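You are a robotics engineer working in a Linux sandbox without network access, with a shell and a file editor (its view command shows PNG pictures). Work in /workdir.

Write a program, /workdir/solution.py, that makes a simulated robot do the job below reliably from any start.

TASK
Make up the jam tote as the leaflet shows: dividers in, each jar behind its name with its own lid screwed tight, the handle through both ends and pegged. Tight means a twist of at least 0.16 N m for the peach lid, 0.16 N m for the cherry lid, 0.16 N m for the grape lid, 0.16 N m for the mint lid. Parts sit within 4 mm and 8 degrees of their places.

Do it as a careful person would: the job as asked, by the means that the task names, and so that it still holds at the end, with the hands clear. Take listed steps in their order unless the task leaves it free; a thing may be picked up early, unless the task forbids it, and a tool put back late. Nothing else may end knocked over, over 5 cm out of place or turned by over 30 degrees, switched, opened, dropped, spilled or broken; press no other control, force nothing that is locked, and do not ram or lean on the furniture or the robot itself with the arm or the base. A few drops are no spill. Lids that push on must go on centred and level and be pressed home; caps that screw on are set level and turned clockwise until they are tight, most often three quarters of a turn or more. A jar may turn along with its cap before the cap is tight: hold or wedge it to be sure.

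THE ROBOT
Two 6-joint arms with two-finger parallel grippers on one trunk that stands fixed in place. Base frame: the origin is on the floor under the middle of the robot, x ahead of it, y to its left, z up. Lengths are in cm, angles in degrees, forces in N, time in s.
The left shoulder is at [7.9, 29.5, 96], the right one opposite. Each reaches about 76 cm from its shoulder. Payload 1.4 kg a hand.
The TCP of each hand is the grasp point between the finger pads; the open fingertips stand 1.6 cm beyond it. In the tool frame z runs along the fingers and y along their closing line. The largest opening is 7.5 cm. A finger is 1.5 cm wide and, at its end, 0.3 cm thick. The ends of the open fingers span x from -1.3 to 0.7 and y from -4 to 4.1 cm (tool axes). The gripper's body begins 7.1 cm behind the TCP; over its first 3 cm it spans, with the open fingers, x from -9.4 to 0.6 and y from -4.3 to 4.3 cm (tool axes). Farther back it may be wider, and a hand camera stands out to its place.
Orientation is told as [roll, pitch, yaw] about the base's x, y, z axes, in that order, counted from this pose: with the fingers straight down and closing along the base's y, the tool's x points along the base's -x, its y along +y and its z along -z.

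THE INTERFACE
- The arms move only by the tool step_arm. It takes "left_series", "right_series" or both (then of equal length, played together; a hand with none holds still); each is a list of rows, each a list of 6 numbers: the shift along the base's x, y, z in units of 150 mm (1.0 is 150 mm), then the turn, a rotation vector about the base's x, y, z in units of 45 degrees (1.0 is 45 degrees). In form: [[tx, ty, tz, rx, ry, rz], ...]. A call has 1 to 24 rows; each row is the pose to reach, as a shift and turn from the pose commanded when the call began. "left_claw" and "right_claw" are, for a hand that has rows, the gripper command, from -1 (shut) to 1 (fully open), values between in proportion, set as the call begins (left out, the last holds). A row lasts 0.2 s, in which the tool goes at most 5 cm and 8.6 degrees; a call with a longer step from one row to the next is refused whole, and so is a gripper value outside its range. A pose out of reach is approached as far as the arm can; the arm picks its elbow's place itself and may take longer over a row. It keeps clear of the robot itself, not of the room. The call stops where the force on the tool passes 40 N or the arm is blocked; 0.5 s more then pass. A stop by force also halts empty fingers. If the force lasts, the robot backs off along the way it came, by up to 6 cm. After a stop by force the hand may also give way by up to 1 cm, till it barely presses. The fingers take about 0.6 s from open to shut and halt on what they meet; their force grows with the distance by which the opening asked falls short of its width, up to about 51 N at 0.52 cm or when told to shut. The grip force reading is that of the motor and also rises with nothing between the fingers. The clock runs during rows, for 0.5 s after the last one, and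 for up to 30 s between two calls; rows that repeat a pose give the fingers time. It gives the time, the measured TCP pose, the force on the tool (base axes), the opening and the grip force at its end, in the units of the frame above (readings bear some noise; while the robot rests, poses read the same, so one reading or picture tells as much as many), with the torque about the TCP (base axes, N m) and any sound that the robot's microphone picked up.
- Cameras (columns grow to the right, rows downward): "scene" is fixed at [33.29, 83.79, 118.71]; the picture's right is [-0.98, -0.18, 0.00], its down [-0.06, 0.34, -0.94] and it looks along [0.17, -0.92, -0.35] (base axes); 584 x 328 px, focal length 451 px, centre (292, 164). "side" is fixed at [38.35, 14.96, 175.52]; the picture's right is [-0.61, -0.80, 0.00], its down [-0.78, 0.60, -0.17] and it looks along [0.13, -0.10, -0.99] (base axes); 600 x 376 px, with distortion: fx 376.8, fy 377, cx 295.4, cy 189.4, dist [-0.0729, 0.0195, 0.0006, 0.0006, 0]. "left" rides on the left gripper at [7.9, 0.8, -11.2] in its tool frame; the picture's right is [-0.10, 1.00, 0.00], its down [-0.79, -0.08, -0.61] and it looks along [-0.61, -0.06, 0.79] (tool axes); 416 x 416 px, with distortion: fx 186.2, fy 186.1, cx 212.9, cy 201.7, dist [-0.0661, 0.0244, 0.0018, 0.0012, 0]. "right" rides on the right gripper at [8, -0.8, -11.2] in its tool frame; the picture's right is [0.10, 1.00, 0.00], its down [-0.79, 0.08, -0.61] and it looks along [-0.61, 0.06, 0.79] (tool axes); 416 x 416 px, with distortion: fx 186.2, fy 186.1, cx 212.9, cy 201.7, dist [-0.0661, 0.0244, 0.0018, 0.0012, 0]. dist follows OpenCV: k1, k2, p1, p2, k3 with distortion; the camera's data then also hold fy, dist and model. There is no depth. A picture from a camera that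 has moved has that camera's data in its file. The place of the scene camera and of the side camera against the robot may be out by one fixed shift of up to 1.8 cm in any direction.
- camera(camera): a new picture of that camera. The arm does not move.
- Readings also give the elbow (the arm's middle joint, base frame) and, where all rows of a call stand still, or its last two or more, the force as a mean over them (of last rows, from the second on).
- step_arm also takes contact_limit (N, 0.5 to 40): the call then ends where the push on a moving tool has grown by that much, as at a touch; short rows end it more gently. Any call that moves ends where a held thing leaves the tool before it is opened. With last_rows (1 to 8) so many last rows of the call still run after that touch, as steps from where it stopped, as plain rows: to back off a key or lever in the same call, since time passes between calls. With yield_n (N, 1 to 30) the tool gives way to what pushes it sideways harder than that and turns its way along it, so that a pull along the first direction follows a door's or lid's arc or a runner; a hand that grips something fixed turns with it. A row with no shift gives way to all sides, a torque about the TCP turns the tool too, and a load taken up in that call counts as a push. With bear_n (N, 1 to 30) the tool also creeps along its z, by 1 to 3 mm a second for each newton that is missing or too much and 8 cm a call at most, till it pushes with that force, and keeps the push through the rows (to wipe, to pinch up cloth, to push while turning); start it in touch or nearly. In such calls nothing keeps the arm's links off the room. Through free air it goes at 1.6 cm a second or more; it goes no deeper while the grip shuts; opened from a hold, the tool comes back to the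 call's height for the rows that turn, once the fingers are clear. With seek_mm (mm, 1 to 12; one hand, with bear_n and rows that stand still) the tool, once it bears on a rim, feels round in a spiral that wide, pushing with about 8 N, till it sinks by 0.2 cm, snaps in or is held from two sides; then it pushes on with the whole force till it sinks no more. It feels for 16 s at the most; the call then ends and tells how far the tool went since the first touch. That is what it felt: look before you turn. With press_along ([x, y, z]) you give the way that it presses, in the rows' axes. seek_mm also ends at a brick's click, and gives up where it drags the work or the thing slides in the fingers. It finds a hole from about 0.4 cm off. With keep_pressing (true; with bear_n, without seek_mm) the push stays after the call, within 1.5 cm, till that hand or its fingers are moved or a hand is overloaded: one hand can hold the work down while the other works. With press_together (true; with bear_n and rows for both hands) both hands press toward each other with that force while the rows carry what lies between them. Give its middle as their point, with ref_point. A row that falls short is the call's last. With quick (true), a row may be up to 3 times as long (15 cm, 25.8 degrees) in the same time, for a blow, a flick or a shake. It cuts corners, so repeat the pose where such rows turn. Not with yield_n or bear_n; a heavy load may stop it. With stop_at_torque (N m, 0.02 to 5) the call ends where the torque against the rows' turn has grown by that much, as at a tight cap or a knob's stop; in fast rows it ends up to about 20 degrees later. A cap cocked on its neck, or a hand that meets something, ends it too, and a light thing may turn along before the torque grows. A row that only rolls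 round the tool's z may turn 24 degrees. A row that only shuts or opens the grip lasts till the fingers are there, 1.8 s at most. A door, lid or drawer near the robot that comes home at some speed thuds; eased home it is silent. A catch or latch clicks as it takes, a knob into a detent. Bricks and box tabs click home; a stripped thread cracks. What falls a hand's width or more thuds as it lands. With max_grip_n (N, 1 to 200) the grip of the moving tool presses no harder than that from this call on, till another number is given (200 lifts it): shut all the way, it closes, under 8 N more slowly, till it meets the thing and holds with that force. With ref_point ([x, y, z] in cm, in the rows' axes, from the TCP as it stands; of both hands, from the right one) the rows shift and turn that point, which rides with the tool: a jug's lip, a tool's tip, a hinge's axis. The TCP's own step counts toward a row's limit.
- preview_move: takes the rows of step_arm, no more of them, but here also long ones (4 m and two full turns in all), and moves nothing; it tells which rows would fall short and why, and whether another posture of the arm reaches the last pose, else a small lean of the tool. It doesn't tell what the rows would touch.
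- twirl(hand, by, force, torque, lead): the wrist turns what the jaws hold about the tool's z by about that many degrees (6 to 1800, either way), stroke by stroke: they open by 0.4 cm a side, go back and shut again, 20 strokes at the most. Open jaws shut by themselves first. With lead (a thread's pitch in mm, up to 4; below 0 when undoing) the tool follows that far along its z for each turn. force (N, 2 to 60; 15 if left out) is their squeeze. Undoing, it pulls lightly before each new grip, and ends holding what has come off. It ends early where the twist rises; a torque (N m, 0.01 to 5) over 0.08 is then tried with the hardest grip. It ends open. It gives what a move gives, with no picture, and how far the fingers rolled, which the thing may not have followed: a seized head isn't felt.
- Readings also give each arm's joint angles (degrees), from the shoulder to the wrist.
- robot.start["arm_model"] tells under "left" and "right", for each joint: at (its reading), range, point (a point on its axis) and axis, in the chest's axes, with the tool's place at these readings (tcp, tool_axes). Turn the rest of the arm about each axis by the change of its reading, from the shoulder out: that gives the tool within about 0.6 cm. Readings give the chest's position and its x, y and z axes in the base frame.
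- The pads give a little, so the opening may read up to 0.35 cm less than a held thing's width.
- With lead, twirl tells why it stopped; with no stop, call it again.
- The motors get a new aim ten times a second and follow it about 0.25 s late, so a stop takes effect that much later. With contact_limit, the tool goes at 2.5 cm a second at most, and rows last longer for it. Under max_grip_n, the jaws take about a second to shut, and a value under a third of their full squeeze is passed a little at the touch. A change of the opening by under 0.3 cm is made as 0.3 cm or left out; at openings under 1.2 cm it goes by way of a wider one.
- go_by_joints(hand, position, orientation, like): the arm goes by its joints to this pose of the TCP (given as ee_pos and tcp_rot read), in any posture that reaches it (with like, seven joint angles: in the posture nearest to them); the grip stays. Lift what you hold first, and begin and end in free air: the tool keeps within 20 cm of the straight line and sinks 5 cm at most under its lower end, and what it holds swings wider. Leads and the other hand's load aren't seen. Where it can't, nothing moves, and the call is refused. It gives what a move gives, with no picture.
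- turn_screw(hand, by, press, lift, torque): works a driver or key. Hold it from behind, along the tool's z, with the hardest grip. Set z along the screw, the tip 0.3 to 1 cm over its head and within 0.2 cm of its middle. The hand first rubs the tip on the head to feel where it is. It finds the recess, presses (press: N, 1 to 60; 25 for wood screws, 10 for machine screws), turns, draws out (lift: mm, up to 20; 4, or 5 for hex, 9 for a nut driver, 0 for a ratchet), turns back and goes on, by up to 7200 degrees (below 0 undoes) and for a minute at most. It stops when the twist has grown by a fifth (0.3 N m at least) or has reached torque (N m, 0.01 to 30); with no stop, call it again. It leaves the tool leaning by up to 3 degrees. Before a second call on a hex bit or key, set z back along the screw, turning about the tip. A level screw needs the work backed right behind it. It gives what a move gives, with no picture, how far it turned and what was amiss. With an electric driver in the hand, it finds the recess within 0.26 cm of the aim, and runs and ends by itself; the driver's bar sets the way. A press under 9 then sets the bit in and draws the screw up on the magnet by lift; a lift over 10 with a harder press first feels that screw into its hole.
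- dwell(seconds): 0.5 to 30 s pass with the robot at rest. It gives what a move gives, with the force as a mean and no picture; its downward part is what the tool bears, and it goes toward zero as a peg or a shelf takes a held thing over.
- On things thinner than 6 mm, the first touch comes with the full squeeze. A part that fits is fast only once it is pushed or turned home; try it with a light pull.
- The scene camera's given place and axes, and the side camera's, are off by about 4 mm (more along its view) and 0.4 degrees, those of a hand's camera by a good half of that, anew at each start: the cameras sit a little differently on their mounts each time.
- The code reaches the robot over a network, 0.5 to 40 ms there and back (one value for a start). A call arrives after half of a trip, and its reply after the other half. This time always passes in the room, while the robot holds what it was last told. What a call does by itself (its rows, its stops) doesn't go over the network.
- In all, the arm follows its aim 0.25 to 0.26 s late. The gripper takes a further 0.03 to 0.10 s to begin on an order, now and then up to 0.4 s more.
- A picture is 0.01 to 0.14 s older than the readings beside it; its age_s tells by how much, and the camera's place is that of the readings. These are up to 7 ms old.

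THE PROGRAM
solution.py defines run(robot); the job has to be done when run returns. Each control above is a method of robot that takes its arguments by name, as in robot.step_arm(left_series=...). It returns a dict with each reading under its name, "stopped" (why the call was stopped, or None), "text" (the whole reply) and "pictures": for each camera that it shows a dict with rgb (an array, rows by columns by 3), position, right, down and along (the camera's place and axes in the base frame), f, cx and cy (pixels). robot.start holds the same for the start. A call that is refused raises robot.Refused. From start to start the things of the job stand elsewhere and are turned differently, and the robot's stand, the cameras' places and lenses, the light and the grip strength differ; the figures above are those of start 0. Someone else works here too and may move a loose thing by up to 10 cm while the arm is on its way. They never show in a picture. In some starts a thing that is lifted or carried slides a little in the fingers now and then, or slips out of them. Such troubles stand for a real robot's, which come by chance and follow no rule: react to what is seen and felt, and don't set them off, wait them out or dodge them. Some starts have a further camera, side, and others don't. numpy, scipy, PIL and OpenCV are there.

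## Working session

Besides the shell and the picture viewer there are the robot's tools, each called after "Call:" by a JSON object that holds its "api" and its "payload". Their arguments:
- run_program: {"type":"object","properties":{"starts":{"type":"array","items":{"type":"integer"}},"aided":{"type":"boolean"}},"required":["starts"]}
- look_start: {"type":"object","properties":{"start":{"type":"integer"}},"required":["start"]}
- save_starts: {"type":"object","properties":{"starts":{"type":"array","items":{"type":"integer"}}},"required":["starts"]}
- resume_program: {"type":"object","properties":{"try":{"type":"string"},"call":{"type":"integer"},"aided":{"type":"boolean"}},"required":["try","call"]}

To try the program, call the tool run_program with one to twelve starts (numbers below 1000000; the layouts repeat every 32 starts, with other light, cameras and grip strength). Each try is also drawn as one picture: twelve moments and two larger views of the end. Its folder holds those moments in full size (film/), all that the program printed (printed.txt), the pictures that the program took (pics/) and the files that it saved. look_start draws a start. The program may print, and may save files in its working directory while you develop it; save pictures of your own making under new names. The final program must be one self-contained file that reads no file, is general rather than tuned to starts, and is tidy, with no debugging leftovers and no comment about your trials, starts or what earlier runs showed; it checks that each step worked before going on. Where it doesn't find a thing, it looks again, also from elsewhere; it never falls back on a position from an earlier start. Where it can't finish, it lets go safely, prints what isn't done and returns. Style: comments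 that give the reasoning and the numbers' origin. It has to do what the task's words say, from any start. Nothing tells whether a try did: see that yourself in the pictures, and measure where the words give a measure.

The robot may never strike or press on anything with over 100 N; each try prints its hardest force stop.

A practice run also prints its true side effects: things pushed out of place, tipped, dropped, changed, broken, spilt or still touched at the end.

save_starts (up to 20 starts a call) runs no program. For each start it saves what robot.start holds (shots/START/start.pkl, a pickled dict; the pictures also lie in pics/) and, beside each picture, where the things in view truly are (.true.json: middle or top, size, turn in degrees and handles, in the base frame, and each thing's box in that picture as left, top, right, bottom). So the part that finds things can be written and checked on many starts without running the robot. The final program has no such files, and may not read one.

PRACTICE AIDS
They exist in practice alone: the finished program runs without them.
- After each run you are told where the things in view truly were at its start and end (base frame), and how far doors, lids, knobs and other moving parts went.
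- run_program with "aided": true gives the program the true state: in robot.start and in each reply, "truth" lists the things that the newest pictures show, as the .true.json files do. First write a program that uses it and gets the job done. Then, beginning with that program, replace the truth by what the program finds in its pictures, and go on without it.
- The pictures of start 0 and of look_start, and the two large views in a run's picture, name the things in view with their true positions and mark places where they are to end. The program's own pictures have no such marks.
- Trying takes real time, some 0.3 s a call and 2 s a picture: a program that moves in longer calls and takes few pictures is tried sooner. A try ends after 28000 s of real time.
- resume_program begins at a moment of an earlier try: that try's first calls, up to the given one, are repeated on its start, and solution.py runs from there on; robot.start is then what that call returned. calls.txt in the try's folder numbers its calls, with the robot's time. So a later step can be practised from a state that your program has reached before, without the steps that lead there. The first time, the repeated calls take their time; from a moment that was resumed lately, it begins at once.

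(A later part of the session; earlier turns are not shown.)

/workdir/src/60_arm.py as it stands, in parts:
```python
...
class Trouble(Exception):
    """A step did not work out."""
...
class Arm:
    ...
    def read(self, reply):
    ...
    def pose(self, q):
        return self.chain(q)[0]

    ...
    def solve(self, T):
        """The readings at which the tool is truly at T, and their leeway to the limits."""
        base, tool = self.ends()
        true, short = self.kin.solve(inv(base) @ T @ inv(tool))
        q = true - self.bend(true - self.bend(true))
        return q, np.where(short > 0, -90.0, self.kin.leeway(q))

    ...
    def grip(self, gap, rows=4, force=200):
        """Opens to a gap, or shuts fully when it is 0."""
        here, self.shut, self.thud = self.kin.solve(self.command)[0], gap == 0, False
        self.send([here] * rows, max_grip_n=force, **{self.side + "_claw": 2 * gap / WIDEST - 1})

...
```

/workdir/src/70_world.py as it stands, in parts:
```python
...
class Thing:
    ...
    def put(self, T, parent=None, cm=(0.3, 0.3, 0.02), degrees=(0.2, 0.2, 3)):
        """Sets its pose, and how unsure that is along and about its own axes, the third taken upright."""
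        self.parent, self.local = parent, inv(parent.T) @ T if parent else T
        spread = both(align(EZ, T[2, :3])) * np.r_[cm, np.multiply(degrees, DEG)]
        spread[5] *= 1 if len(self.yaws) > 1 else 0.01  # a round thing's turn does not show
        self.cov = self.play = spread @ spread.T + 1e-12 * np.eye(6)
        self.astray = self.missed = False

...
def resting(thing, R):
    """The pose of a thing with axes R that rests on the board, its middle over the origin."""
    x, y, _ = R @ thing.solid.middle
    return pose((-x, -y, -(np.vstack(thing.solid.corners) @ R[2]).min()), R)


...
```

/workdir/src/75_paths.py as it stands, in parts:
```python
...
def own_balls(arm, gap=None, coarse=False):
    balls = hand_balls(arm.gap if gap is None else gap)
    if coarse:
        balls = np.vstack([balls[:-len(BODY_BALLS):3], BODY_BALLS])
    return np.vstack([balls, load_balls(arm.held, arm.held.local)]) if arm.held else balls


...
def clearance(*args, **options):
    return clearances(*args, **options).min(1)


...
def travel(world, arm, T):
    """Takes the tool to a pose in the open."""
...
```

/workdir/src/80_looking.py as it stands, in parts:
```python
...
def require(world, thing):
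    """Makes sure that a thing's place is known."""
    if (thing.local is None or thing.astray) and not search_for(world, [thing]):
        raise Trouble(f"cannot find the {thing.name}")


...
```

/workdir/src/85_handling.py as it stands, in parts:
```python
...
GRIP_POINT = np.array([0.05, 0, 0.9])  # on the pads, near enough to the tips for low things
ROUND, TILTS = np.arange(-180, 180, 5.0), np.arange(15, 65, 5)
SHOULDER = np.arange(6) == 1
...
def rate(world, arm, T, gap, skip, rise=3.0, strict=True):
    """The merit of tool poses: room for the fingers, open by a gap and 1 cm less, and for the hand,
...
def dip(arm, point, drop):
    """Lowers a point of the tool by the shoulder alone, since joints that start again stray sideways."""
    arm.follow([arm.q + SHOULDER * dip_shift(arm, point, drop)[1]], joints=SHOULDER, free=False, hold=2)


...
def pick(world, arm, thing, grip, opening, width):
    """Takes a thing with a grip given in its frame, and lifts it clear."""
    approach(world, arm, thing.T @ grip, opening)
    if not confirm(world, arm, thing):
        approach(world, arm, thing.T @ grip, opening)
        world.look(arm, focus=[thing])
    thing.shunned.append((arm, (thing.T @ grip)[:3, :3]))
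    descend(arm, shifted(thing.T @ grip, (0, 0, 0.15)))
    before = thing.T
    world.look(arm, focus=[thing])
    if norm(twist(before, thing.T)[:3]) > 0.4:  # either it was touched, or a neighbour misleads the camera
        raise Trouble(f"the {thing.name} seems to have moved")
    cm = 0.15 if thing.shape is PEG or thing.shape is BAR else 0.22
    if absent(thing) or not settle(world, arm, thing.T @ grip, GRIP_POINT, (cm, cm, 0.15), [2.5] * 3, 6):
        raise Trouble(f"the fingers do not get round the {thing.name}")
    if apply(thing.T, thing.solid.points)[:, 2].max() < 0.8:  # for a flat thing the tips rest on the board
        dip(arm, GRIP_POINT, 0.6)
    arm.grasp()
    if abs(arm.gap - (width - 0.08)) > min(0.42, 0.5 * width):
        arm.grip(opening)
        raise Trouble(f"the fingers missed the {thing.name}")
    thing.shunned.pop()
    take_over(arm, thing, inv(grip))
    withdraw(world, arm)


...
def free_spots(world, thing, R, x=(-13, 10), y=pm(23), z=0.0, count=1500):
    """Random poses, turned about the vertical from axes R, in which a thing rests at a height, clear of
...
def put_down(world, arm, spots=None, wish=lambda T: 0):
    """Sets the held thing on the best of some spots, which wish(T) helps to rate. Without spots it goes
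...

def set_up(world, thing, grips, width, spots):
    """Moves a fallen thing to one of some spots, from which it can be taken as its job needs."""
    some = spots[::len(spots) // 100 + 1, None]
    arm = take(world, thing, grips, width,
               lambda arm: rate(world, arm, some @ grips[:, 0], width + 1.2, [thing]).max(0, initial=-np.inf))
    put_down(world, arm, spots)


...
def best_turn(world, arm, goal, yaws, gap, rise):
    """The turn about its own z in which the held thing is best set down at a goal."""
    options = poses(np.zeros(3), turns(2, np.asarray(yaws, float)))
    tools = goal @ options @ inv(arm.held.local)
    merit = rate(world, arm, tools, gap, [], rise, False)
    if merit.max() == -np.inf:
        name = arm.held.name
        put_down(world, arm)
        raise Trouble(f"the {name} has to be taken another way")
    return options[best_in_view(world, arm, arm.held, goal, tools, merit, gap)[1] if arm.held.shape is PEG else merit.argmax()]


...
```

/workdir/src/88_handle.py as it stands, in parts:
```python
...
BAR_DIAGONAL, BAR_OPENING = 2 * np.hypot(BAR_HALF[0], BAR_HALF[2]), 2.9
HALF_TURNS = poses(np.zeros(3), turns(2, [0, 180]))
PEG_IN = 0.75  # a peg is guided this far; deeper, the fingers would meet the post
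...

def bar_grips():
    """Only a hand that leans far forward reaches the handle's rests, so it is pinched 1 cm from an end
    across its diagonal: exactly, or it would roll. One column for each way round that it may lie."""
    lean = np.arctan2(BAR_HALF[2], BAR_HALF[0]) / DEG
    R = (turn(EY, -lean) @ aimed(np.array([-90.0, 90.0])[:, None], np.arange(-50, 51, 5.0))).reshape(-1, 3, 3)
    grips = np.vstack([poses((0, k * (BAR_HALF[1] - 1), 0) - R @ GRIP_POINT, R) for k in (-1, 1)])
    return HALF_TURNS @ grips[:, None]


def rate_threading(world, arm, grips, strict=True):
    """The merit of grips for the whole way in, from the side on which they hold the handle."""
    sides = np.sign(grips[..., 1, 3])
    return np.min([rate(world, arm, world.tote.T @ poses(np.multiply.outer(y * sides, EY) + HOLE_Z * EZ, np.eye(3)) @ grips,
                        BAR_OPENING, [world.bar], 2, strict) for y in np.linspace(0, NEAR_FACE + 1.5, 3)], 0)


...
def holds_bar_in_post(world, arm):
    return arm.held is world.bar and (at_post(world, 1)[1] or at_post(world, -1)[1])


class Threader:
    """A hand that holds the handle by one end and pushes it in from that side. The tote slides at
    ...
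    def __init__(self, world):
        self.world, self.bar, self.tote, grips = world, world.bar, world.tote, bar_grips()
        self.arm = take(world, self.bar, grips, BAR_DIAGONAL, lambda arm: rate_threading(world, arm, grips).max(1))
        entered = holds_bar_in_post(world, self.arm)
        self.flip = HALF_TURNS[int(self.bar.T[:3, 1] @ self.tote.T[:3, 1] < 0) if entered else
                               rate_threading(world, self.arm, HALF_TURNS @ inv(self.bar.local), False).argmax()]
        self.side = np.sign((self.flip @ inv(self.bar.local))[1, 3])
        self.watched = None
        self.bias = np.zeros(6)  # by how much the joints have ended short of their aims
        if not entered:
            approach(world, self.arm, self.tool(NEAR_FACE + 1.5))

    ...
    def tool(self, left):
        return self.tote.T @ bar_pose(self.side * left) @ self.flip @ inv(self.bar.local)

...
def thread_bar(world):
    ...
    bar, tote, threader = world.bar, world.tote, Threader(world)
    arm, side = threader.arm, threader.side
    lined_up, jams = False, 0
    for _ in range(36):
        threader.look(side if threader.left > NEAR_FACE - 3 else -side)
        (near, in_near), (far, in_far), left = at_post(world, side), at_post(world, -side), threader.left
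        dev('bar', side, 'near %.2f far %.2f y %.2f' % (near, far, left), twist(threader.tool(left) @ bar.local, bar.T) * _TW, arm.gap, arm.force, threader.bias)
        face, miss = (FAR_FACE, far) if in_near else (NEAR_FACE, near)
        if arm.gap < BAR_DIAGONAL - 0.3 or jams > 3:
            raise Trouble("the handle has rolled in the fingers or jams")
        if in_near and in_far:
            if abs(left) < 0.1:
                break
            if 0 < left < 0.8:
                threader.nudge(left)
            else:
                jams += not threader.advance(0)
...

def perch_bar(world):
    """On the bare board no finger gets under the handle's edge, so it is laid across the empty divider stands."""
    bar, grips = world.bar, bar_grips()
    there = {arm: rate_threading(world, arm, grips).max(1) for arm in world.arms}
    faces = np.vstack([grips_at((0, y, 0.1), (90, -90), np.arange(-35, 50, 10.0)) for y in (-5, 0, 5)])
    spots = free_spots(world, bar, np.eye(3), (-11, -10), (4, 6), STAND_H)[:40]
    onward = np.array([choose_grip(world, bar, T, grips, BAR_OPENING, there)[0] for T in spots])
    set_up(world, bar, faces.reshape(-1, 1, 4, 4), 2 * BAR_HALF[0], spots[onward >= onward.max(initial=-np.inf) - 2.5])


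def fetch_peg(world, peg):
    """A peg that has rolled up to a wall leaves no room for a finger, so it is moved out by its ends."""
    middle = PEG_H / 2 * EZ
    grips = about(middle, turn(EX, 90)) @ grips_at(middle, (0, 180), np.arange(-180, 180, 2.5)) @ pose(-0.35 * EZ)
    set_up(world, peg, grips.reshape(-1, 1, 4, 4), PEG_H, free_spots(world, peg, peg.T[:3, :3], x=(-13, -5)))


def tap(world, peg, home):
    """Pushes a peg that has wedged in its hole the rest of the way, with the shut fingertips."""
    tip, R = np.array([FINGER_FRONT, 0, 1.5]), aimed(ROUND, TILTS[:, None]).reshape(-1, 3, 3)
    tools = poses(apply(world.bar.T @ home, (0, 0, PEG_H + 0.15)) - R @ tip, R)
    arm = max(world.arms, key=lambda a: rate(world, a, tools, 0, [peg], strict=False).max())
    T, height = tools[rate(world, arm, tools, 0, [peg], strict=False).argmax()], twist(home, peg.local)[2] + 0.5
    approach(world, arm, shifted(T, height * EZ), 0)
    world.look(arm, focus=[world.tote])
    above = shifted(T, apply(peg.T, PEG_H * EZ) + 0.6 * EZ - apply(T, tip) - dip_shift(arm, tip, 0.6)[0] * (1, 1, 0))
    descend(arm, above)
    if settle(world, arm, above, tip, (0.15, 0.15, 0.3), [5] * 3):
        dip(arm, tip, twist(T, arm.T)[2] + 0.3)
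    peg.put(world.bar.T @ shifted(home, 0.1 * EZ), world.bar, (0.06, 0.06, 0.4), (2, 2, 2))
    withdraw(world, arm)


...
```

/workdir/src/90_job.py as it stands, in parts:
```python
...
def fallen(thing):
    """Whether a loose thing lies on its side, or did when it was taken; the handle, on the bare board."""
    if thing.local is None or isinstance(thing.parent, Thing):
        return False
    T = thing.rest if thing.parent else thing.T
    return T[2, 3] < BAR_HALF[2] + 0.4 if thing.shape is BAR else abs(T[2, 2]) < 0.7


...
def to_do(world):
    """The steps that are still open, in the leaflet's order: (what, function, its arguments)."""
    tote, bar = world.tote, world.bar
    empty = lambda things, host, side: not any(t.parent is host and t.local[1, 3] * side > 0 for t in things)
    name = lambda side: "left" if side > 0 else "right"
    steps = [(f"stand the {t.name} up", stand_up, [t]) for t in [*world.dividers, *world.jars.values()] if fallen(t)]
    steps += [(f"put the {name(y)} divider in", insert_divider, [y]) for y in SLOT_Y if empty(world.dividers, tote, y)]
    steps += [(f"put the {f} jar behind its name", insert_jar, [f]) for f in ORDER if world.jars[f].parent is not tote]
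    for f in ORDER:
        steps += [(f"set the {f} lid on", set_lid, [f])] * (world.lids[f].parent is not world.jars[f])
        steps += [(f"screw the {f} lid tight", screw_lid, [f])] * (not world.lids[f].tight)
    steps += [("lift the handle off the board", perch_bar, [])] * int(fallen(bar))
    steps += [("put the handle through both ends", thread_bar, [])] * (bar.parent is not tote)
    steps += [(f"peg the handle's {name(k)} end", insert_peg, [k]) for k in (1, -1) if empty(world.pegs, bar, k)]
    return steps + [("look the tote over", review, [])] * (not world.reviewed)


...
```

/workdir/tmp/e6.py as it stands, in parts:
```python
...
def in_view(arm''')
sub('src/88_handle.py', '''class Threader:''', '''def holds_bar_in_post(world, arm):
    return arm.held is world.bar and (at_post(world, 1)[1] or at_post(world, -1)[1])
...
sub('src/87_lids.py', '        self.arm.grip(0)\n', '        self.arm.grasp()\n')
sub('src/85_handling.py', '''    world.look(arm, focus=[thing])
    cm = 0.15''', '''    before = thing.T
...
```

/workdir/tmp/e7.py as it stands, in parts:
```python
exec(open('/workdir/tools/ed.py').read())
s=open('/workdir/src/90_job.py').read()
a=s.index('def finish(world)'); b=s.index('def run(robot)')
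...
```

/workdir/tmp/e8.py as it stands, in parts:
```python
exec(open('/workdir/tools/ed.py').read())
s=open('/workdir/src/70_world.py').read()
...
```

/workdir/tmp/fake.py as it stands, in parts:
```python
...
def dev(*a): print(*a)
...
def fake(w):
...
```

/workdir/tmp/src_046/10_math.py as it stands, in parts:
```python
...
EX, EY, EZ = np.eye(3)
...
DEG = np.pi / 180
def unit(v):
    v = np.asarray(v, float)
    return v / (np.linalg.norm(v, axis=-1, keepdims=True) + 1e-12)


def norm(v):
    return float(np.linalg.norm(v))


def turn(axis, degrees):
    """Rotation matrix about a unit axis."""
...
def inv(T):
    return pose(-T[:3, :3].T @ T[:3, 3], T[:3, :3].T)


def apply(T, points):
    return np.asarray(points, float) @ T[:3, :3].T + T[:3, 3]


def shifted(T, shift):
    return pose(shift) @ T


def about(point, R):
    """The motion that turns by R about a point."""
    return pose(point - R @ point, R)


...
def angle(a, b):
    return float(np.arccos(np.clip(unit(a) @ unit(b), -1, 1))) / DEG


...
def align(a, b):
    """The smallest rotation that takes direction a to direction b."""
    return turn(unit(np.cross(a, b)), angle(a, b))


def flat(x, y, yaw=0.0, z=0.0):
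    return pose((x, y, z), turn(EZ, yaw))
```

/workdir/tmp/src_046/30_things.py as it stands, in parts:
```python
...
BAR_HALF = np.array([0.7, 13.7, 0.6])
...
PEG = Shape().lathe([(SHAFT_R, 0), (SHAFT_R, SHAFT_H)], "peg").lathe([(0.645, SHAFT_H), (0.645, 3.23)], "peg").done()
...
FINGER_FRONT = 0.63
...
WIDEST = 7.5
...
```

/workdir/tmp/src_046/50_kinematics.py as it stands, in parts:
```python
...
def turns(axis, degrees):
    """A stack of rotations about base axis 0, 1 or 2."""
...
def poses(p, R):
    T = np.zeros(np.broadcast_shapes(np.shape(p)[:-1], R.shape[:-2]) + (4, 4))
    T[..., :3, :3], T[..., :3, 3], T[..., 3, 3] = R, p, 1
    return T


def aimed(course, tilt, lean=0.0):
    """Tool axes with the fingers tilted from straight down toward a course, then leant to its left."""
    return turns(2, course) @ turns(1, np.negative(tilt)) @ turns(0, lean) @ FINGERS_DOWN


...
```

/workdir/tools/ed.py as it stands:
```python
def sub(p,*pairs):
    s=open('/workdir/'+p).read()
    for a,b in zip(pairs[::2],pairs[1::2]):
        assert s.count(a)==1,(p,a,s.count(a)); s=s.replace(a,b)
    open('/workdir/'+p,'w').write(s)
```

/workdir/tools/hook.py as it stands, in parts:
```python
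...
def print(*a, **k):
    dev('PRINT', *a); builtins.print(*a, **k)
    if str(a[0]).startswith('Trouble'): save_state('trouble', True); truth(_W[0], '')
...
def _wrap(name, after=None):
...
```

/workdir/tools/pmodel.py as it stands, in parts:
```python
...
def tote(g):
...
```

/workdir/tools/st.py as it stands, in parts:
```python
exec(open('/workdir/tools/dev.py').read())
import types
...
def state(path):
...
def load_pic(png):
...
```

```bash
cd /workdir && cat > tools/scen.py <<'EOF'
# practice scenarios: mishaps made on purpose, named in the variant's regex
def _spec(world):
    st = world.robot.start; k = np.r_[st['left_ee_pos'], st['right_ee_pos']]
    return _V[min(_V, key=lambda v: norm(k - v))]
_DONE = set(); _take = take
def take(world, thing, *a):
    arm = _take(world, thing, *a)
    for kind, name in re.findall(r'(DROP|TIP|FAR)=([\w ]+)', _spec(world)):
        if name in thing.name and name not in _DONE:
            _DONE.add(name); rng = np.random.default_rng(int(1000 * abs(arm.T[0, 3])))
            spots = free_spots(world, thing, np.eye(3), x=(-13, 8), count=6000)
            spots = spots[np.argsort(np.linalg.norm(spots[:, :2, 3] - thing.T[:2, 3], axis=1))[:60]]
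            for i in range(300):
                p = spots[rng.integers(len(spots)), :3, 3] if len(spots) else thing.T[:3, 3]
                way = np.r_[(p - thing.T[:3, 3])[:2], 4.5 - thing.T[2, 3] + rng.uniform(0, 2)]
                if kind == 'FAR': way = np.r_[rng.uniform(2, 3.5) * (-1) ** (i // 100 + ('NEAR' in _spec(world))), 0, 0]
                T = shifted(arm.T, way)
                axis = arm.T[:3, 1] if kind == 'TIP' else unit(np.cross(arm.T[:3, 1], EZ))
                T = about(T[:3, 3], turn(axis, rng.choice([-1, 1]) * dict(DROP=20, TIP=45, FAR=0)[kind])) @ T
                if rate(world, arm, T[None], arm.gap, [], strict=False)[0] > -np.inf and clearance(world, arm, arm.solve(T[None])[0], own_balls(arm))[0] > 0.8: break
            travel(world, arm, T); dev('SCEN drop at', thing.T[:3, 3], angle(thing.T[:3, 2], EZ))
            held, arm.held = arm.held, None; arm.grip(min(arm.gap + 2.5, WIDEST)); arm.held = held
            raise Trouble('(practice) dropped the ' + thing.name)
    return arm
_measure = measure
def measure(world, thing, goal, arm):
    m = _measure(world, thing, goal, arm)
    if 'TAP' in _spec(world) and thing.shape is PEG and ('t', id(thing)) not in _DONE:
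        _DONE.add(('t', id(thing))); return m + 0.5 * EZ
    return m
for _n in ('tap', 'fetch_peg', 'stand_up', 'perch_bar'): _wrap(_n)
EOF
cat src/75_paths.py; cat tmp/t1.py; cat tmp/fake.py | head -60
```

```text
# ---------------------------------------------------------------- keeping clear

RNG = np.random.default_rng(1)
ROOM = 1.3  # clearance on the way, where the hand strays by up to a centimetre
ARMS_APART = 3.5  # on top of that; the robot itself halts the arms some 5 cm from each other


def load_balls(thing, grip):
    """Points on and in a thing, in the frame of the tool that holds it with `grip` (thing in tool)."""
    points, middle = thing.solid.points[::7], thing.solid.middle
    points = np.vstack([points, middle + (points[::3] - middle) * (0.5, 0.5, 1)])
    return np.c_[apply(grip, points), np.zeros(len(points))]


def arm_balls(arm, q, balls):
    """Hand balls (tool frame) and balls along the links in the world, for a stack of joint angles."""
    T, joints, axes = arm.chain(np.atleast_2d(q))
    hand = balls[:, :3] @ T[:, :3, :3].transpose(0, 2, 1) + T[:, None, :3, 3]
    shoulder, elbow, pitch, wrist = joints[:, 1:5].transpose(1, 0, 2)
    # The forearm starts 6 cm above the elbow, and the yaw motor stands out 10 cm from the wrist.
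    crook = elbow + 6 * unit(np.cross(pitch - elbow, axes[:, 2]))
    links = [np.linspace(a, b, n, axis=1) for a, b, n in (((shoulder + elbow) / 2, elbow, 4), (crook, pitch, 7),
                                                         (wrist, wrist - 6.5 * axes[:, 4], 3))]
    return np.concatenate([hand, *links], 1), np.r_[balls[:, 3], np.full(14, 3.7)]


def own_balls(arm, gap=None, coarse=False):
    balls = hand_balls(arm.gap if gap is None else gap)
    if coarse:
        balls = np.vstack([balls[:-len(BODY_BALLS):3], BODY_BALLS])
    return np.vstack([balls, load_balls(arm.held, arm.held.local)]) if arm.held else balls


def clearances(world, arm, q, balls, skip=(), others=None, reach=2.5):
    """The distance (up to `reach`) from each ball of an arm to everything else, for a stack of joint
    angles. `others` are joint angles of the other arm to keep clear of instead of its present ones."""
    points, radii = arm_balls(arm, q, balls)
    count, points = len(points), points.reshape(-1, 3)
    radii = np.tile(radii, count)
    x, y, z = points.T
    # The table ends 4 cm before the board. Off the board nothing else is modelled, so stay high: the
    # leaflet leans behind it, a heap of cloth may lie on its left, and the robot's stand is in front.
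    far = np.minimum.reduce([np.maximum(z + 0.8, -22 - x), 0.89 * (18.5 - x) + 0.45 * z,
                             np.maximum.reduce([33 - np.abs(y), z - np.where(y > 0, 10.5, 2), -12 - x]),
                             np.maximum(x + 50, z - 25)])
    solids = [(BOARD, np.eye(4))] + [(t.solid, t.T) for t in world.known if t not in skip and not t.rides_on(arm)]
    low = np.flatnonzero(z - radii < max(apply(T, s.middle)[2] + s.radius for s, T in solids[1:] or solids) + reach)
    for shape, T in solids:
        far[low] = np.minimum(far[low], shape.distance(apply(inv(T), points[low]), radii[low] + reach))
    if others is None or len(others):
        centres, sizes = arm_balls(arm.other, arm.other.q if others is None else others, own_balls(arm.other, coarse=True))
        sizes, centres = np.tile(sizes, len(centres)) + ARMS_APART, centres.reshape(-1, 3)
        near = np.flatnonzero(box_distance(points, centres.min(0), centres.max(0)) < radii + sizes.max() + reach)
        far[near] = np.minimum(far[near], (cdist(points[near], centres) - sizes).min(1))
    return np.minimum((far - radii).reshape(count, -1), reach)


def clearance(*args, **options):
    return clearances(*args, **options).min(1)


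def span(arm, a, b):
    """About how far the farthest part of the hand goes between two postures."""
    A, B = arm.pose(a), arm.pose(b)
    return max(norm(B[:3, 3] - A[:3, 3]), 0.3 * np.abs(b - a).max(), 15 * norm(twist(A, B)[3:]))


def standoff(world, arm, T, balls, others=None):
    """A pose in the open from which the tool can go straight to T."""
    back = -T[:3, 2] * (1, 1, 0)
    shifts = np.array([(side[0], side[1], up) for up in (2, 3.5, 6, 9) for side in
                       [(0, 0), *(k * unit(back)[:2] for k in (1.5, 3)), (1.5, 0), (-1.5, 0), (0, 1.5), (0, -1.5)]])
    shares = np.linspace(0, 1, 15) ** 1.2
    q, leeway = arm.solve(poses(T[:3, 3] + shifts[:, None] * shares[:, None], T[:3, :3]))
    each = clearances(world, arm, q.reshape(-1, 6), balls, others=others, reach=ROOM + 0.3).reshape(*leeway.shape, -1)
    clear = each.min(2)
    # No part of the hand should pass a thing closer than it ends up to anything.
    squeeze = np.maximum(np.minimum(each[:, :1], 0.7) - each, 0).max((1, 2))
    merit = (clear[:, -1] - 2 * squeeze + 3 * np.minimum(clear - clear[:, :1], 0).min(1) + np.minimum(clear, 0.8).mean(1)
             - np.abs(shifts) @ (0.1, 0.1, 0.02) - 9 * (leeway.min(1) < 1) - 9 * (clear.min(1) < min(clear[0, 0], 0) - 0.03))
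    return shifted(T, shifts[merit.argmax()])


def route(world, arm, goal, room):
    """Postures to pass on the way to a goal, with some room all round: none, one or two, and then the
    goal. Each leg is straight in the joints. None if there is no way."""
    balls, start = own_balls(arm, coarse=True), arm.q
    ends = clearance(world, arm, np.array([start, goal]), balls)
    nodes, checked = [start, goal], {}

    def free(a, b):
        if (a, b) not in checked:
            q = np.linspace(nodes[a], nodes[b], int(span(arm, nodes[a], nodes[b]) / 1.2) + 3)
            # Next to a tight start or goal the full room cannot be asked for.
            need = np.minimum.reduce([np.full(len(q), room)] + [
                there - 0.15 + 0.1 * np.abs(q - end).max(1) for there, end in zip(ends, (start, goal))])
            checked[a, b] = (clearance(world, arm, q, balls, reach=room + 0.1) > need - 1e-6).all()
        return checked[a, b]

    if free(0, 1):
        return [goal]
    for low, high, scatter in ((2, 9, 1), (4, 15, 1.5), (10, 18, 0.5), (8, 26, 3), (16, 26, 1)):  # ever higher
        shares = RNG.choice([0, 0, 0.25, 0.5, 0.75, 1, 1], 70)[:, None]
        T = arm.pose(start + shares * (goal - start) + RNG.normal(size=(70, 6)) * 4 * max(scatter - 1, 0))
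        T[:, :3, 3] += RNG.normal(size=(70, 3)) * 1.5 * scatter + np.outer(RNG.uniform(low, high, 70), (-0.3, 0, 1))
        q, leeway = arm.solve(T)
        nodes[2:] = q[(leeway > 3) & (clearance(world, arm, q, balls, reach=room + 0.4) > room + 0.3)]
        checked.clear()
        places = np.hstack([arm.pose(np.array(nodes))[:, :3, 3], 0.2 * np.array(nodes)])
        d = cdist(places, places)
        cost = d[0][:, None] + d + d[1][None] + 3 * (d > 0)
        for a, b in zip(*np.unravel_index(np.argsort(cost, None), cost.shape)):
            if min(a, b) > 1 and free(0, a) and free(b, 1) and (a == b or free(a, b)):
                return [nodes[i] for i in dict.fromkeys((a, b, 1))]
            if len(checked) > 160:
                break
    return None


def swing(world, arm, postures):
    """Moves straight in the joints from posture to posture, halting at each. The wrist trails the other
    joints, so the pace drops from 2.8 to 1 cm a row where there is little room. False if it was stopped."""
    path, last = [], arm.q
    for q in postures:
        length = span(arm, last, q)
        u = np.linspace(0, 1, int(length) + 3)
        room = clearance(world, arm, last + np.outer(u, q - last), own_balls(arm, coarse=True), reach=4)
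        rows = np.r_[0, np.cumsum(length * u[1] / np.clip(0.7 * room[1:], 1, 2.8))]
        shares = np.interp(rows[-1] * eased(int(rows[-1]) + 2), rows, u)
        path += list(last + np.outer(np.r_[shares, 1], q - last))
        last = q
    return arm.follow(path)


def withdraw(world, arm):
    """Takes the hand out into the open, if it is close to something. A held thing is first lifted
    straight out of whatever it sits in."""
    if arm.held:
        ups = np.arange(0, 4.5, 0.3)
        q = arm.solve(poses(arm.T[:3, 3] + np.outer(ups, EZ), arm.T[:3, :3]))[0]
        room = clearance(world, arm, q, load_balls(arm.held, arm.held.local), others=[], reach=0.35)
        if room.argmax():  # a shorter lift might be lost in the joints' friction
            arm.follow(arm.line(shifted(arm.T, max(ups[room.argmax()] + 0.3, 1.5) * EZ), 0.6), free=False)
    balls = own_balls(arm)
    if clearance(world, arm, arm.q, balls, others=[])[0] < ROOM:
        arm.follow(arm.line(standoff(world, arm, arm.T, balls)), free=False)


def travel(world, arm, T):
    """Takes the tool to a pose in the open."""
    goal, leeway = arm.solve(T)
    if leeway < 0:
        raise Trouble(f"out of the {arm.side} arm's reach")
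    for _ in range(2):
        withdraw(world, arm)
        postures = route(world, arm, goal, ROOM + 1) or route(world, arm, goal, ROOM)
        if not postures:
            raise NoWay(f"no free way for the {arm.side} arm")
        if swing(world, arm, postures):
            return
        if not arm.reply["stopped"]:
            raise NoWay(f"the {arm.side} arm would meet the robot")
        if "blocked" not in arm.reply["stopped"]:  # that alone may be no more than friction
            break
    raise Trouble(f"the {arm.side} arm was stopped: {arm.reply['stopped']}")
exec(open('/workdir/tmp/fake.py').read())
import time
w=state('runs/044_start139/state_0960*'); fake(w)
t=time.time()
p=[p for p in w.pegs if p.parent is None][0]; print(p.T.round(2), w.tote.T[:3,3])
try:
    insert_peg(w,-1); print(p.T.round(2)); insert_peg(w,-1); print(p.parent)
except Trouble as e: print('TR',e)
print(time.time()-t)
w=state('runs/044_start133/state_0886*'); fake(w)
p=[p for p in w.pegs if p.handled][0]; p.put(p.T,w.bar); home=pose((0,PEG_Y,PEG_Z)); print(twist(home,p.local))
tap(w,p,home); print([a.T[:3,3] for a in w.arms])
w=state('runs/044_start138/state_*set-the-grape*'); fake(w); WIDTH[0]=4.45
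screw_lid(w,'grape')
# Offline dry run: an ideal robot (goes where told, pictures always fit) to catch coding errors.
exec(open('/workdir/tools/st.py').read())
def dev(*a): print(*a)
def rel(*a): return ''
def save_state(*a): pass
_TW = np.array([1, 1, 1, 57.3, 57.3, 57.3])
CALLS=[0]
def fake(w):
    def send(self, commands, **o):
        CALLS[0]+=1; c=np.array(commands[-1]); self.command=self.kin.pose(c); self.reply={'stopped':None,'text':''}
        if self.side+'_claw' in o:
            g=(o[self.side+'_claw']+1)*WIDEST/2; self.gap=g if g>0 else GAP(self)
        elif getattr(self,'aim',None) is not None: self.q=self.aim
        else: self.q=self.q+c-self.lastc
        self.aim=None; self.lastc=c
        return True
    f0=Arm.follow
    def follow(self,path,*a,**k): self.aim=np.array(path)[-1]; self.adrift=False; return f0(self,path,*a,**k)
    Arm.send=send; Arm.follow=follow
    def look(self,*arms,focus=()):
        CALLS[0]+=len(arms)
        for t in self.known: t.support=(0.7,100); t.astray=False
        return True
    World.look=look
    w.robot=types.SimpleNamespace(Refused=KeyError)
    for a in w.arms: a.aim=None; a.lastc=a.q
WIDTH=[1.0]
def GAP(arm): return WIDTH[0]
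_pick=pick
def pick(world,arm,thing,grip,opening,width): WIDTH[0]=width-0.08; return _pick(world,arm,thing,grip,opening,width)
```

```bash
cd /workdir && for r in 032_start14 033_start9 039_start113 040_start15 043_start7 044_start128 044_start145 045_start1 046_start200 046_start201 046_start206 046_start209; do echo == $r; grep -B4 -A0 "PRINT.*slipped" runs/$r/dev.txt | grep -v "^--" | cut -c1-150 | grep -v "TEXT\|look True"; done; cat src/10_math.py | sed -n 1,107p | grep -n "^def \|\"\"\"" | head -50
```

```text
== 032_start14
[22] STOPPED stopped in row 7 (right hand): the held thing left the tool; the commanded pose is now the measured one
[22] travel TROUBLE the move with the handle went wrong: stopped in row 7 (right hand): the held thing left the tool; the commanded pose is now the me
[23] travel calls 1 0.0s left at [-25.2  32.   26.2] course -10 tilt 15 q [  6. -98.  92.  83.   4.  15.] err [0.08 0.08 0.63]
[25] travel TROUBLE the move with the handle went wrong: it slipped out
[25] PRINT Trouble (put the handle through both ends): the move with the handle went wrong: it slipped out
== 033_start9
[84] travel TROUBLE the move with the peach jar went wrong: stopped in row 11 (left hand): the held thing left the tool; the commanded pose is now the
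[85] travel calls 1 0.2s right at [-24.4 -27.2  26.2] course 10 tilt 15 q [ -2. -95.  92.  82.  -2. -12.] err [0.43 0.08 1.69]
[87] travel TROUBLE the move with the peach jar went wrong: it slipped out
[87] PRINT Trouble (put the peach jar behind its name): the move with the peach jar went wrong: it slipped out
== 039_start113
[164] settle calls 0 0.0s (True, array([ 0.07, -0.18, -0.04, -0.08, -0.24, -0.34]))
[166] pick calls 8 2.4s left grape jar gap 3.77
[167] STOPPED stopped in row 6 (left hand): the held thing left the tool; the commanded pose is now the measured one
[167] travel TROUBLE the grape jar slipped out
[167] PRINT Trouble (put the grape jar behind its name): the grape jar slipped out
== 040_start15
[101] settle calls 2 0.0s (True, array([ 0.03,  0.06,  0.12, -0.  ,  0.06,  0.5 ]))
[103] STOPPED stopped in row 6 (right hand): the held thing left the tool; the commanded pose is now the measured one
[103] pick TROUBLE the peach jar slipped out
[103] PRINT Trouble (put the peach jar behind its name): the peach jar slipped out
== 043_start7
[18] settle calls 0 0.0s (True, array([ 0.04, -0.12, -0.08, -0.21, -0.43, -0.2 ]))
[21] STOPPED stopped in row 5 (left hand): the held thing left the tool; the commanded pose is now the measured one
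[21] pick TROUBLE the divider slipped out
[21] PRINT Trouble (put the left divider in): the divider slipped out
== 044_start128
[749] settle calls 4 0.0s (True, array([-0.08, -0.  , -0.04,  0.38,  0.26,  0.1 ]))
[751] pick calls 13 1.9s right handle gap 1.73
[752] STOPPED stopped in row 7 (right hand): the held thing left the tool; the commanded pose is now the measured one
[752] travel TROUBLE the handle slipped out
[752] PRINT Trouble (put the handle through both ends): the handle slipped out
== 044_start145
[52] settle calls 2 0.0s (True, array([-0.09, -0.  , -0.  ,  0.25, -0.01, -0.09]))
[55] STOPPED stopped in row 5 (right hand): the held thing left the tool; the commanded pose is now the measured one
[55] pick TROUBLE the divider slipped out
[55] PRINT Trouble (put the right divider in): the divider slipped out
== 045_start1
[70] pick calls 10 0.9s left mint jar gap 3.64
[71] travel calls 1 0.1s right at [-22.2 -27.2  26.2] course 10 tilt 15 q [ -1. -90.  83.  85.  -1. -13.] err [ 0.04 -0.03 -0.07]
[72] STOPPED stopped in row 13 (left hand): the held thing left the tool; the commanded pose is now the measured one
[72] travel TROUBLE the mint jar slipped out
[72] PRINT Trouble (put the mint jar behind its name): the mint jar slipped out
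== 046_start200
[760] settle calls 2 0.0s (True, array([-0.06,  0.02,  0.01,  0.22, -0.3 ,  0.35]))
[762] pick calls 10 1.3s right cherry lid gap 4.43
[763] STOPPED stopped in row 7 (right hand): the held thing left the tool; the commanded pose is now the measured one
[763] travel TROUBLE the cherry lid slipped out
[763] PRINT Trouble (set the cherry lid on): the cherry lid slipped out
== 046_start201
[127] settle calls 0 0.0s (True, array([-0.03, -0.01, -0.13, -0.02, -0.13, -0.01]))
[128] STOPPED stopped in row 1 (left hand): the force on the tool passed its limit at 40 N (the readings are from after the stop); the commanded pose 
[130] STOPPED stopped in row 1 (left hand): the held thing left the tool; the commanded pose is now the measured one
[130] pick TROUBLE the grape jar slipped out
[130] PRINT Trouble (put the grape jar behind its name): the grape jar slipped out
[167] settle calls 2 0.0s (True, array([-0.14,  0.08,  0.08,  0.07,  0.3 ,  0.02]))
[170] pick calls 13 2.3s right cherry jar gap 3.65
[171] STOPPED stopped in row 6 (right hand): the held thing left the tool; the commanded pose is now the measured one
[171] travel TROUBLE the cherry jar slipped out
[171] PRINT Trouble (put the cherry jar behind its name): the cherry jar slipped out
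== 046_start206
[848] settle calls 0 0.0s (True, array([ 0.03, -0.01, -0.1 ,  0.21, -0.1 , -0.26]))
[851] STOPPED stopped in row 5 (right hand): the held thing left the tool; the commanded pose is now the measured one
[851] pick TROUBLE the handle slipped out
[851] PRINT Trouble (put the handle through both ends): the handle slipped out
== 046_start209
[914] settle calls 4 0.0s (True, array([ 0.01,  0.03, -0.08, -0.13,  0.15,  0.13]))
[916] STOPPED stopped in row 7 (right hand): the held thing left the tool; the commanded pose is now the measured one
[916] pick TROUBLE the peg slipped out
[916] PRINT Trouble (peg the handle's right end): the peg slipped out
18:def unit(v):
23:def norm(v):
27:def turn(axis, degrees):
28:    """Rotation matrix about a unit axis."""
37:def exp_rot(v):
41:def log_rot(R):
49:def pose(p=(0, 0, 0), R=None):
57:def inv(T):
61:def apply(T, points):
65:def shifted(T, shift):
69:def about(point, R):
70:    """The motion that turns by R about a point."""
74:def twist(A, B):
75:    """The twist that takes pose A to pose B."""
79:def twisted(T, x):
83:def square(R):
84:    """The rotation nearest to a matrix of rounded figures."""
89:def angle(a, b):
93:def heading(v):
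97:def wrap(degrees, period=360):
101:def align(a, b):
102:    """The smallest rotation that takes direction a to direction b."""
106:def flat(x, y, yaw=0.0, z=0.0):
```

```bash
cd /workdir && cat > tmp/e9.py <<'EOF'
exec(open('/workdir/tools/ed.py').read())
s=open('src/88_handle.py').read()
a=s.index('def bar_grips():'); b=s.index('def rate_threading')
s=s[:a]+'''def end_grips(lean, tilts, point=GRIP_POINT, x=0.0, z=0.0):
    """Grips 1 cm from either end of the handle that lean across it, with a point of the tool at (x, z)
    from its axis. One column for each way round that it may lie."""
    R = (turn(EY, -lean) @ aimed(np.array([-90.0, 90.0])[:, None], tilts)).reshape(-1, 3, 3)
    return HALF_TURNS @ np.vstack([poses((x, k * (BAR_HALF[1] - 1), z) - R @ point, R) for k in (-1, 1)])[:, None]


def bar_grips(bar):
    """The grips to take the handle with, the same as they are once the fingers are shut, and its width."""
    if not fallen(bar):
        # Only a hand that leans far forward reaches the rests, so it pinches the diagonal: exactly, or it would roll.
        grips = end_grips(np.arctan2(BAR_HALF[2], BAR_HALF[0]) / DEG, np.arange(-50, 51, 5.0))
        return grips, grips, BAR_DIAGONAL
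    # On the bare board no finger gets under its edge. The lower fingertip slides up to it along the board,
    # and it rolls till it lies flat on the pads.
    on_side, leans, tilts = abs(bar.T[2, 2]) < 0.7, (0, 10, 20, 28), np.arange(-30, 31, 15.0)
    roll, (w, h) = pose(R=turn(EY, 90 * on_side)), BAR_HALF[[2, 0] if on_side else [0, 2]]
    grips = [end_grips(lean, tilts, FINGERTIPS, 0.15, 0.2 - h + (BAR_OPENING / 2 + 0.3) * np.sin(lean * DEG)) for lean in leans]
    return roll @ np.vstack(grips), roll @ np.vstack([end_grips(0, tilts)] * len(leans)), 2 * w


def square_up(arm):
    """Notes that the handle has rolled in the fingers till two of its faces lie on the pads."""
    bar, across = arm.held, arm.held.local[1, :3]
    diagonal = np.abs(across).max() < 0.83
    face = EX if (arm.gap > 1.23 if diagonal else abs(across[0]) > abs(across[2])) else EZ
    middle = apply(bar.local, apply(inv(bar.local), GRIP_POINT) * EY)
    local = about(middle, align(bar.local[:3, :3] @ face * np.sign(across @ face), EY)) @ bar.local
    bar.put(arm.T @ shifted(local, -middle * EY), arm, [0.2] * 3, [3] * 3)
    arm.pinch = arm.gap


'''+s[b:]
a=s.index('def perch_bar'); b=s.index('def fetch_peg')
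s=s[:a]+s[b:]
open('src/88_handle.py','w').write(s)
sub('src/88_handle.py',
"HALF_TURNS = poses(np.zeros(3), turns(2, [0, 180]))",
"HALF_TURNS = np.array([np.eye(4), *(pose(R=turn(axis, 180)) for axis in (EZ, EY, EX))])  # these leave the handle as it is",
'''        self.world, self.bar, self.tote, grips = world, world.bar, world.tote, bar_grips()
        self.arm = take(world, self.bar, grips, BAR_DIAGONAL, lambda arm: rate_threading(world, arm, grips).max(1))
        entered = holds_bar_in_post(world, self.arm)
        self.flip = HALF_TURNS[int(self.bar.T[:3, 1] @ self.tote.T[:3, 1] < 0) if entered else
                               rate_threading(world, self.arm, HALF_TURNS @ inv(self.bar.local), False).argmax()]
''',
'''        self.world, self.bar, self.tote = world, world.bar, world.tote
        require(world, self.bar)
        grips, held, width = bar_grips(self.bar)
        self.arm = take(world, self.bar, grips, width, lambda arm: rate_threading(world, arm, held).max(1))
        if self.arm.gap < BAR_DIAGONAL - 0.25:
            square_up(self.arm)
        entered = holds_bar_in_post(world, self.arm)
        if entered:
            merit = ((self.tote.T @ HALF_TURNS) * self.bar.T)[:, :3, :3].sum((1, 2))
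        else:
            merit = rate_threading(world, self.arm, HALF_TURNS @ inv(self.bar.local), False)
        if merit.max() == -np.inf:
            take_again(world, self.arm)
        self.flip = HALF_TURNS[merit.argmax()]
''',
"if arm.gap < BAR_DIAGONAL - 0.3 or jams > 3:", "if arm.gap < arm.pinch - 0.25 or jams > 3:",
"tip, R = np.array([FINGER_FRONT, 0, 1.5]), aimed", "tip, R = np.r_[FINGER_FRONT, FINGERTIPS[1:]], aimed")
sub('src/85_handling.py',
"ROUND, TILTS =", "FINGERTIPS = np.array([0.05, 0, 1.55])\nROUND, TILTS =",
'''    if apply(thing.T, thing.solid.points)[:, 2].max() < 0.8:  # for a flat thing the tips rest on the board
        dip(arm, GRIP_POINT, 0.6)
''','''    if apply(thing.T, thing.solid.points)[:, 2].max() < 0.8 or thing is world.bar and fallen(thing):
        dip(arm, GRIP_POINT, 0.7)  # for so low a thing the tips rest on the board
''',
'''        name = arm.held.name
        put_down(world, arm)
        raise Trouble(f"the {name} has to be taken another way")
''','''        take_again(world, arm)
''',
'''def set_up(world, thing, grips, width, spots):''',
'''def take_again(world, arm):
    name = arm.held.name
    put_down(world, arm)
    raise Trouble(f"the {name} has to be taken another way")


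def set_up(world, thing, grips, width, spots):''')
sub('src/90_job.py','''    steps += [("lift the handle off the board", perch_bar, [])] * int(fallen(bar))
''','')
sub('tools/scen.py', ", 'perch_bar'", "")
EOF
python3 tmp/e9.py && cat > tmp/t4.py <<'EOF'
exec(open('/workdir/tmp/fake.py').read())
import time
for side,p,yaw in ((0,(15,-4),0),(1,(15,-4),2),(1,(14,-2),-5),(0,(8,-4),0),(1,(8,-4),0),(2,(11.5,-4),0),(3,(11.5,-4),0)):
    w=state('runs/046_start207/state_*screw-the-cherry*'); fake(w)
    b=w.bar; b.handled=True
    T=flat(*p,yaw)@resting(b,turn(EY,90*(side%2)))
    if side>1: T=shifted(T,1.2*EZ)
    b.put(T); t=time.time()
    for i in range(3):
        try:
            th=Threader(w); print('ok', th.arm.side, 'side',th.side, 'tool', th.tool(0)[:3,2].round(2), th.tool(0)[:3,1].round(2), th.arm.held.local.round(2).tolist(), '%.0fs'%(time.time()-t)); break
        except Trouble as e: print('TR',side,p,e, b.T[:3,3].round(1), '%.0fs'%(time.time()-t))
EOF
OMP_NUM_THREADS=1 python3 tmp/t4.py
```

```text
TR 0 (15, -4) the handle is out of reach [15.  -4.   0.6] 0s
TR 0 (15, -4) the handle is out of reach [15.  -4.   0.6] 0s
TR 0 (15, -4) the handle is out of reach [15.  -4.   0.6] 0s
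TR 1 (15, -4) the handle is out of reach [15.  -4.   0.7] 0s
TR 1 (15, -4) the handle is out of reach [15.  -4.   0.7] 0s
TR 1 (15, -4) the handle is out of reach [15.  -4.   0.7] 1s
TR 1 (14, -2) the handle had to be moved first [-11.   16.6   0.7] 26s
TR 1 (14, -2) the handle had to be moved first [-11.7  18.4   0.7] 27s
TR 1 (14, -2) the handle had to be moved first [ -6.1 -17.    0.7] 36s
TR 0 (8, -4) the handle had to be moved first [-12.8  10.4   0.6] 23s
TR 0 (8, -4) the handle had to be moved first [-12.3  13.3   0.6] 25s
TR 0 (8, -4) the handle had to be moved first [ -6.1 -16.9   0.6] 35s
TR 1 (8, -4) the handle had to be moved first [-10.3  14.2   0.7] 23s
TR 1 (8, -4) the handle had to be moved first [-11.2  10.4   0.7] 24s
TR 1 (8, -4) the handle had to be moved first [-12.9  18.8   0.7] 26s
ok right side -1.0 tool [ 0.63 -0.26 -0.73] [0.76 0.   0.65] [[0.17, 0.97, -0.2, 12.37], [0.76, 0.0, 0.65, -0.09], [0.63, -0.26, -0.73, -2.18], [0.0, 0.0, 0.0, 1.0]] 2s
TR 3 (11.5, -4) the handle had to be moved first [-11.3 -14.6   0.7] 18s
TR 3 (11.5, -4) the handle had to be moved first [-12.3  10.    0.7] 26s
TR 3 (11.5, -4) the handle had to be moved first [-11.4  17.2   0.7] 27s
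```

```bash
cd /workdir && cat src/50_kinematics.py | sed -n 1,60p; cat > tmp/t5.py <<'EOF'
exec(open('/workdir/tmp/fake.py').read())
w=state('runs/046_start207/state_*screw-the-cherry*'); fake(w)
print(w.tote.T[:3,3], w.right.base[:3,3])
tilts=np.arange(-60,61,15.0)
for arm in w.arms:
  for lean in (0,20,40.6,60,90):
    g=end_grips(lean,tilts)[:,0]
    r=rate_threading(w,arm,g,False).reshape(2,2,-1)
    print(arm.side,lean,[ [int(t) for t in tilts[x>-np.inf]] for x in r.reshape(4,-1)])
b=w.bar
for x in (13,14,15,16):
  for lean in (20,28,35,40):
    tl=np.arange(-45,46,5.0)
    g=flat(x,-4,0,0.6)@end_grips(lean,tl,FINGERTIPS,0.15,-0.4+1.75*np.sin(lean*DEG))[:,0]
    print(x,lean,[(round(a.solve(g)[1].max()), round(a.solve(g)[0][a.solve(g)[1].argmax(),2])) for a in w.arms])
EOF
OMP_NUM_THREADS=1 python3 tmp/t5.py
```

```text
# ---------------------------------------------------------------- kinematics
# Joint angles here are geometric, in degrees: azimuth, the three pitches (positive downward),
# wrist yaw and roll. All functions take one pose or a stack of them.


def turns(axis, degrees):
    """A stack of rotations about base axis 0, 1 or 2."""
    c, s = np.cos(np.multiply(degrees, DEG)), np.sin(np.multiply(degrees, DEG))
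    R = np.zeros(np.shape(c) + (3, 3))
    i, j = (axis + 1) % 3, (axis + 2) % 3
    R[..., axis, axis], R[..., i, i], R[..., j, j], R[..., i, j], R[..., j, i] = 1, c, c, -s, s
    return R


def poses(p, R):
    T = np.zeros(np.broadcast_shapes(np.shape(p)[:-1], R.shape[:-2]) + (4, 4))
    T[..., :3, :3], T[..., :3, 3], T[..., 3, 3] = R, p, 1
    return T


def aimed(course, tilt, lean=0.0):
    """Tool axes with the fingers tilted from straight down toward a course, then leant to its left."""
    return turns(2, course) @ turns(1, np.negative(tilt)) @ turns(0, lean) @ FINGERS_DOWN


class Kinematics:
    """The arm as its motors see it; lengths and limits come from the robot's own model."""

    def __init__(self, start, side):
        model = start["arm_model"][side]
        chest = pose(start["chest position"], square(np.array(start["chest axes"]).T))
        used = [i for i, (low, high) in enumerate(model["range"]) if high > low]
        points = apply(chest, np.array(model["point"])[used])
        axes = np.array(model["axis"])[used] @ chest[:3, :3].T
        tool = chest @ pose(model["tcp"], square(np.array(model["tool_axes"]).T))
        wrist = points[5] + axes[5] * ((points[4] - points[5]) @ axes[5])  # where the last two axes meet
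        self.base = np.r_[points[0, :2], points[1, 2]]
        self.lengths = np.linalg.norm(np.diff([self.base, *points[1:4], wrist], axis=0), axis=1)
        self.tip = -apply(inv(tool), wrist)
        here = self.solve(tool)[0]
        sense = np.sign((self.chain(here)[2] * axes).sum(1))
        travel = np.array(model["range"])[used] - np.array(model["at"])[used, None]
        self.stops = np.sort(here[:, None] + sense[:, None] * travel).T
        self.low, self.high = self.stops.copy()
        self.low[2] = 26  # a straighter elbow follows its commands poorly

    def chain(self, q):
        """The tool's pose, and a point on and the direction of each joint axis."""
        q = np.asarray(q, float)
        plane = turns(2, q[..., 0])
        out, across = plane[..., 0], plane[..., 1]
        pitch = np.cumsum(q[..., 1:4], -1)
        points = [self.base + 0 * out, self.base + self.lengths[0] * out]
        for i in range(3):
            p = pitch[..., i, None] * DEG
            points.append(points[-1] + self.lengths[i + 1] * (np.cos(p) * out - np.sin(p) * EZ))
        wrist = plane @ turns(1, pitch[..., 2] + 90)
        R = wrist @ turns(0, q[..., 4]) @ turns(2, q[..., 5])
[-0.17 -0.02 -0.04] [-55.91   9.16 -74.8 ]
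left 0 [[], [], [], []]
left 20 [[], [], [], []]
left 40.6 [[], [], [], []]
left 60 [[], [], [], []]
left 90 [[], [], [], []]
right 0 [[], [], [], []]
right 20 [[0, 15, 30], [15], [], []]
right 40.6 [[-30, -15, 0, 15, 30], [15], [], []]
right 60 [[-30, -15, 0, 15, 30], [15], [], []]
right 90 [[], [], [], []]
13 20 [(-90, 1), (-22, 4)]
13 28 [(-90, 1), (16, 42)]
13 35 [(-90, 1), (30, 56)]
13 40 [(-5, 21), (34, 60)]
14 20 [(-90, 1), (-90, 0)]
14 28 [(-90, 1), (9, 35)]
14 35 [(-90, 1), (26, 52)]
14 40 [(-90, 1), (32, 58)]
15 20 [(-90, 1), (-90, 0)]
15 28 [(-90, 1), (1, 27)]
15 35 [(-90, 1), (20, 46)]
15 40 [(-90, 1), (29, 55)]
16 20 [(-90, 1), (-90, 0)]
16 28 [(-90, 1), (-11, 15)]
16 35 [(-90, 1), (14, 40)]
16 40 [(-90, 1), (25, 51)]
```

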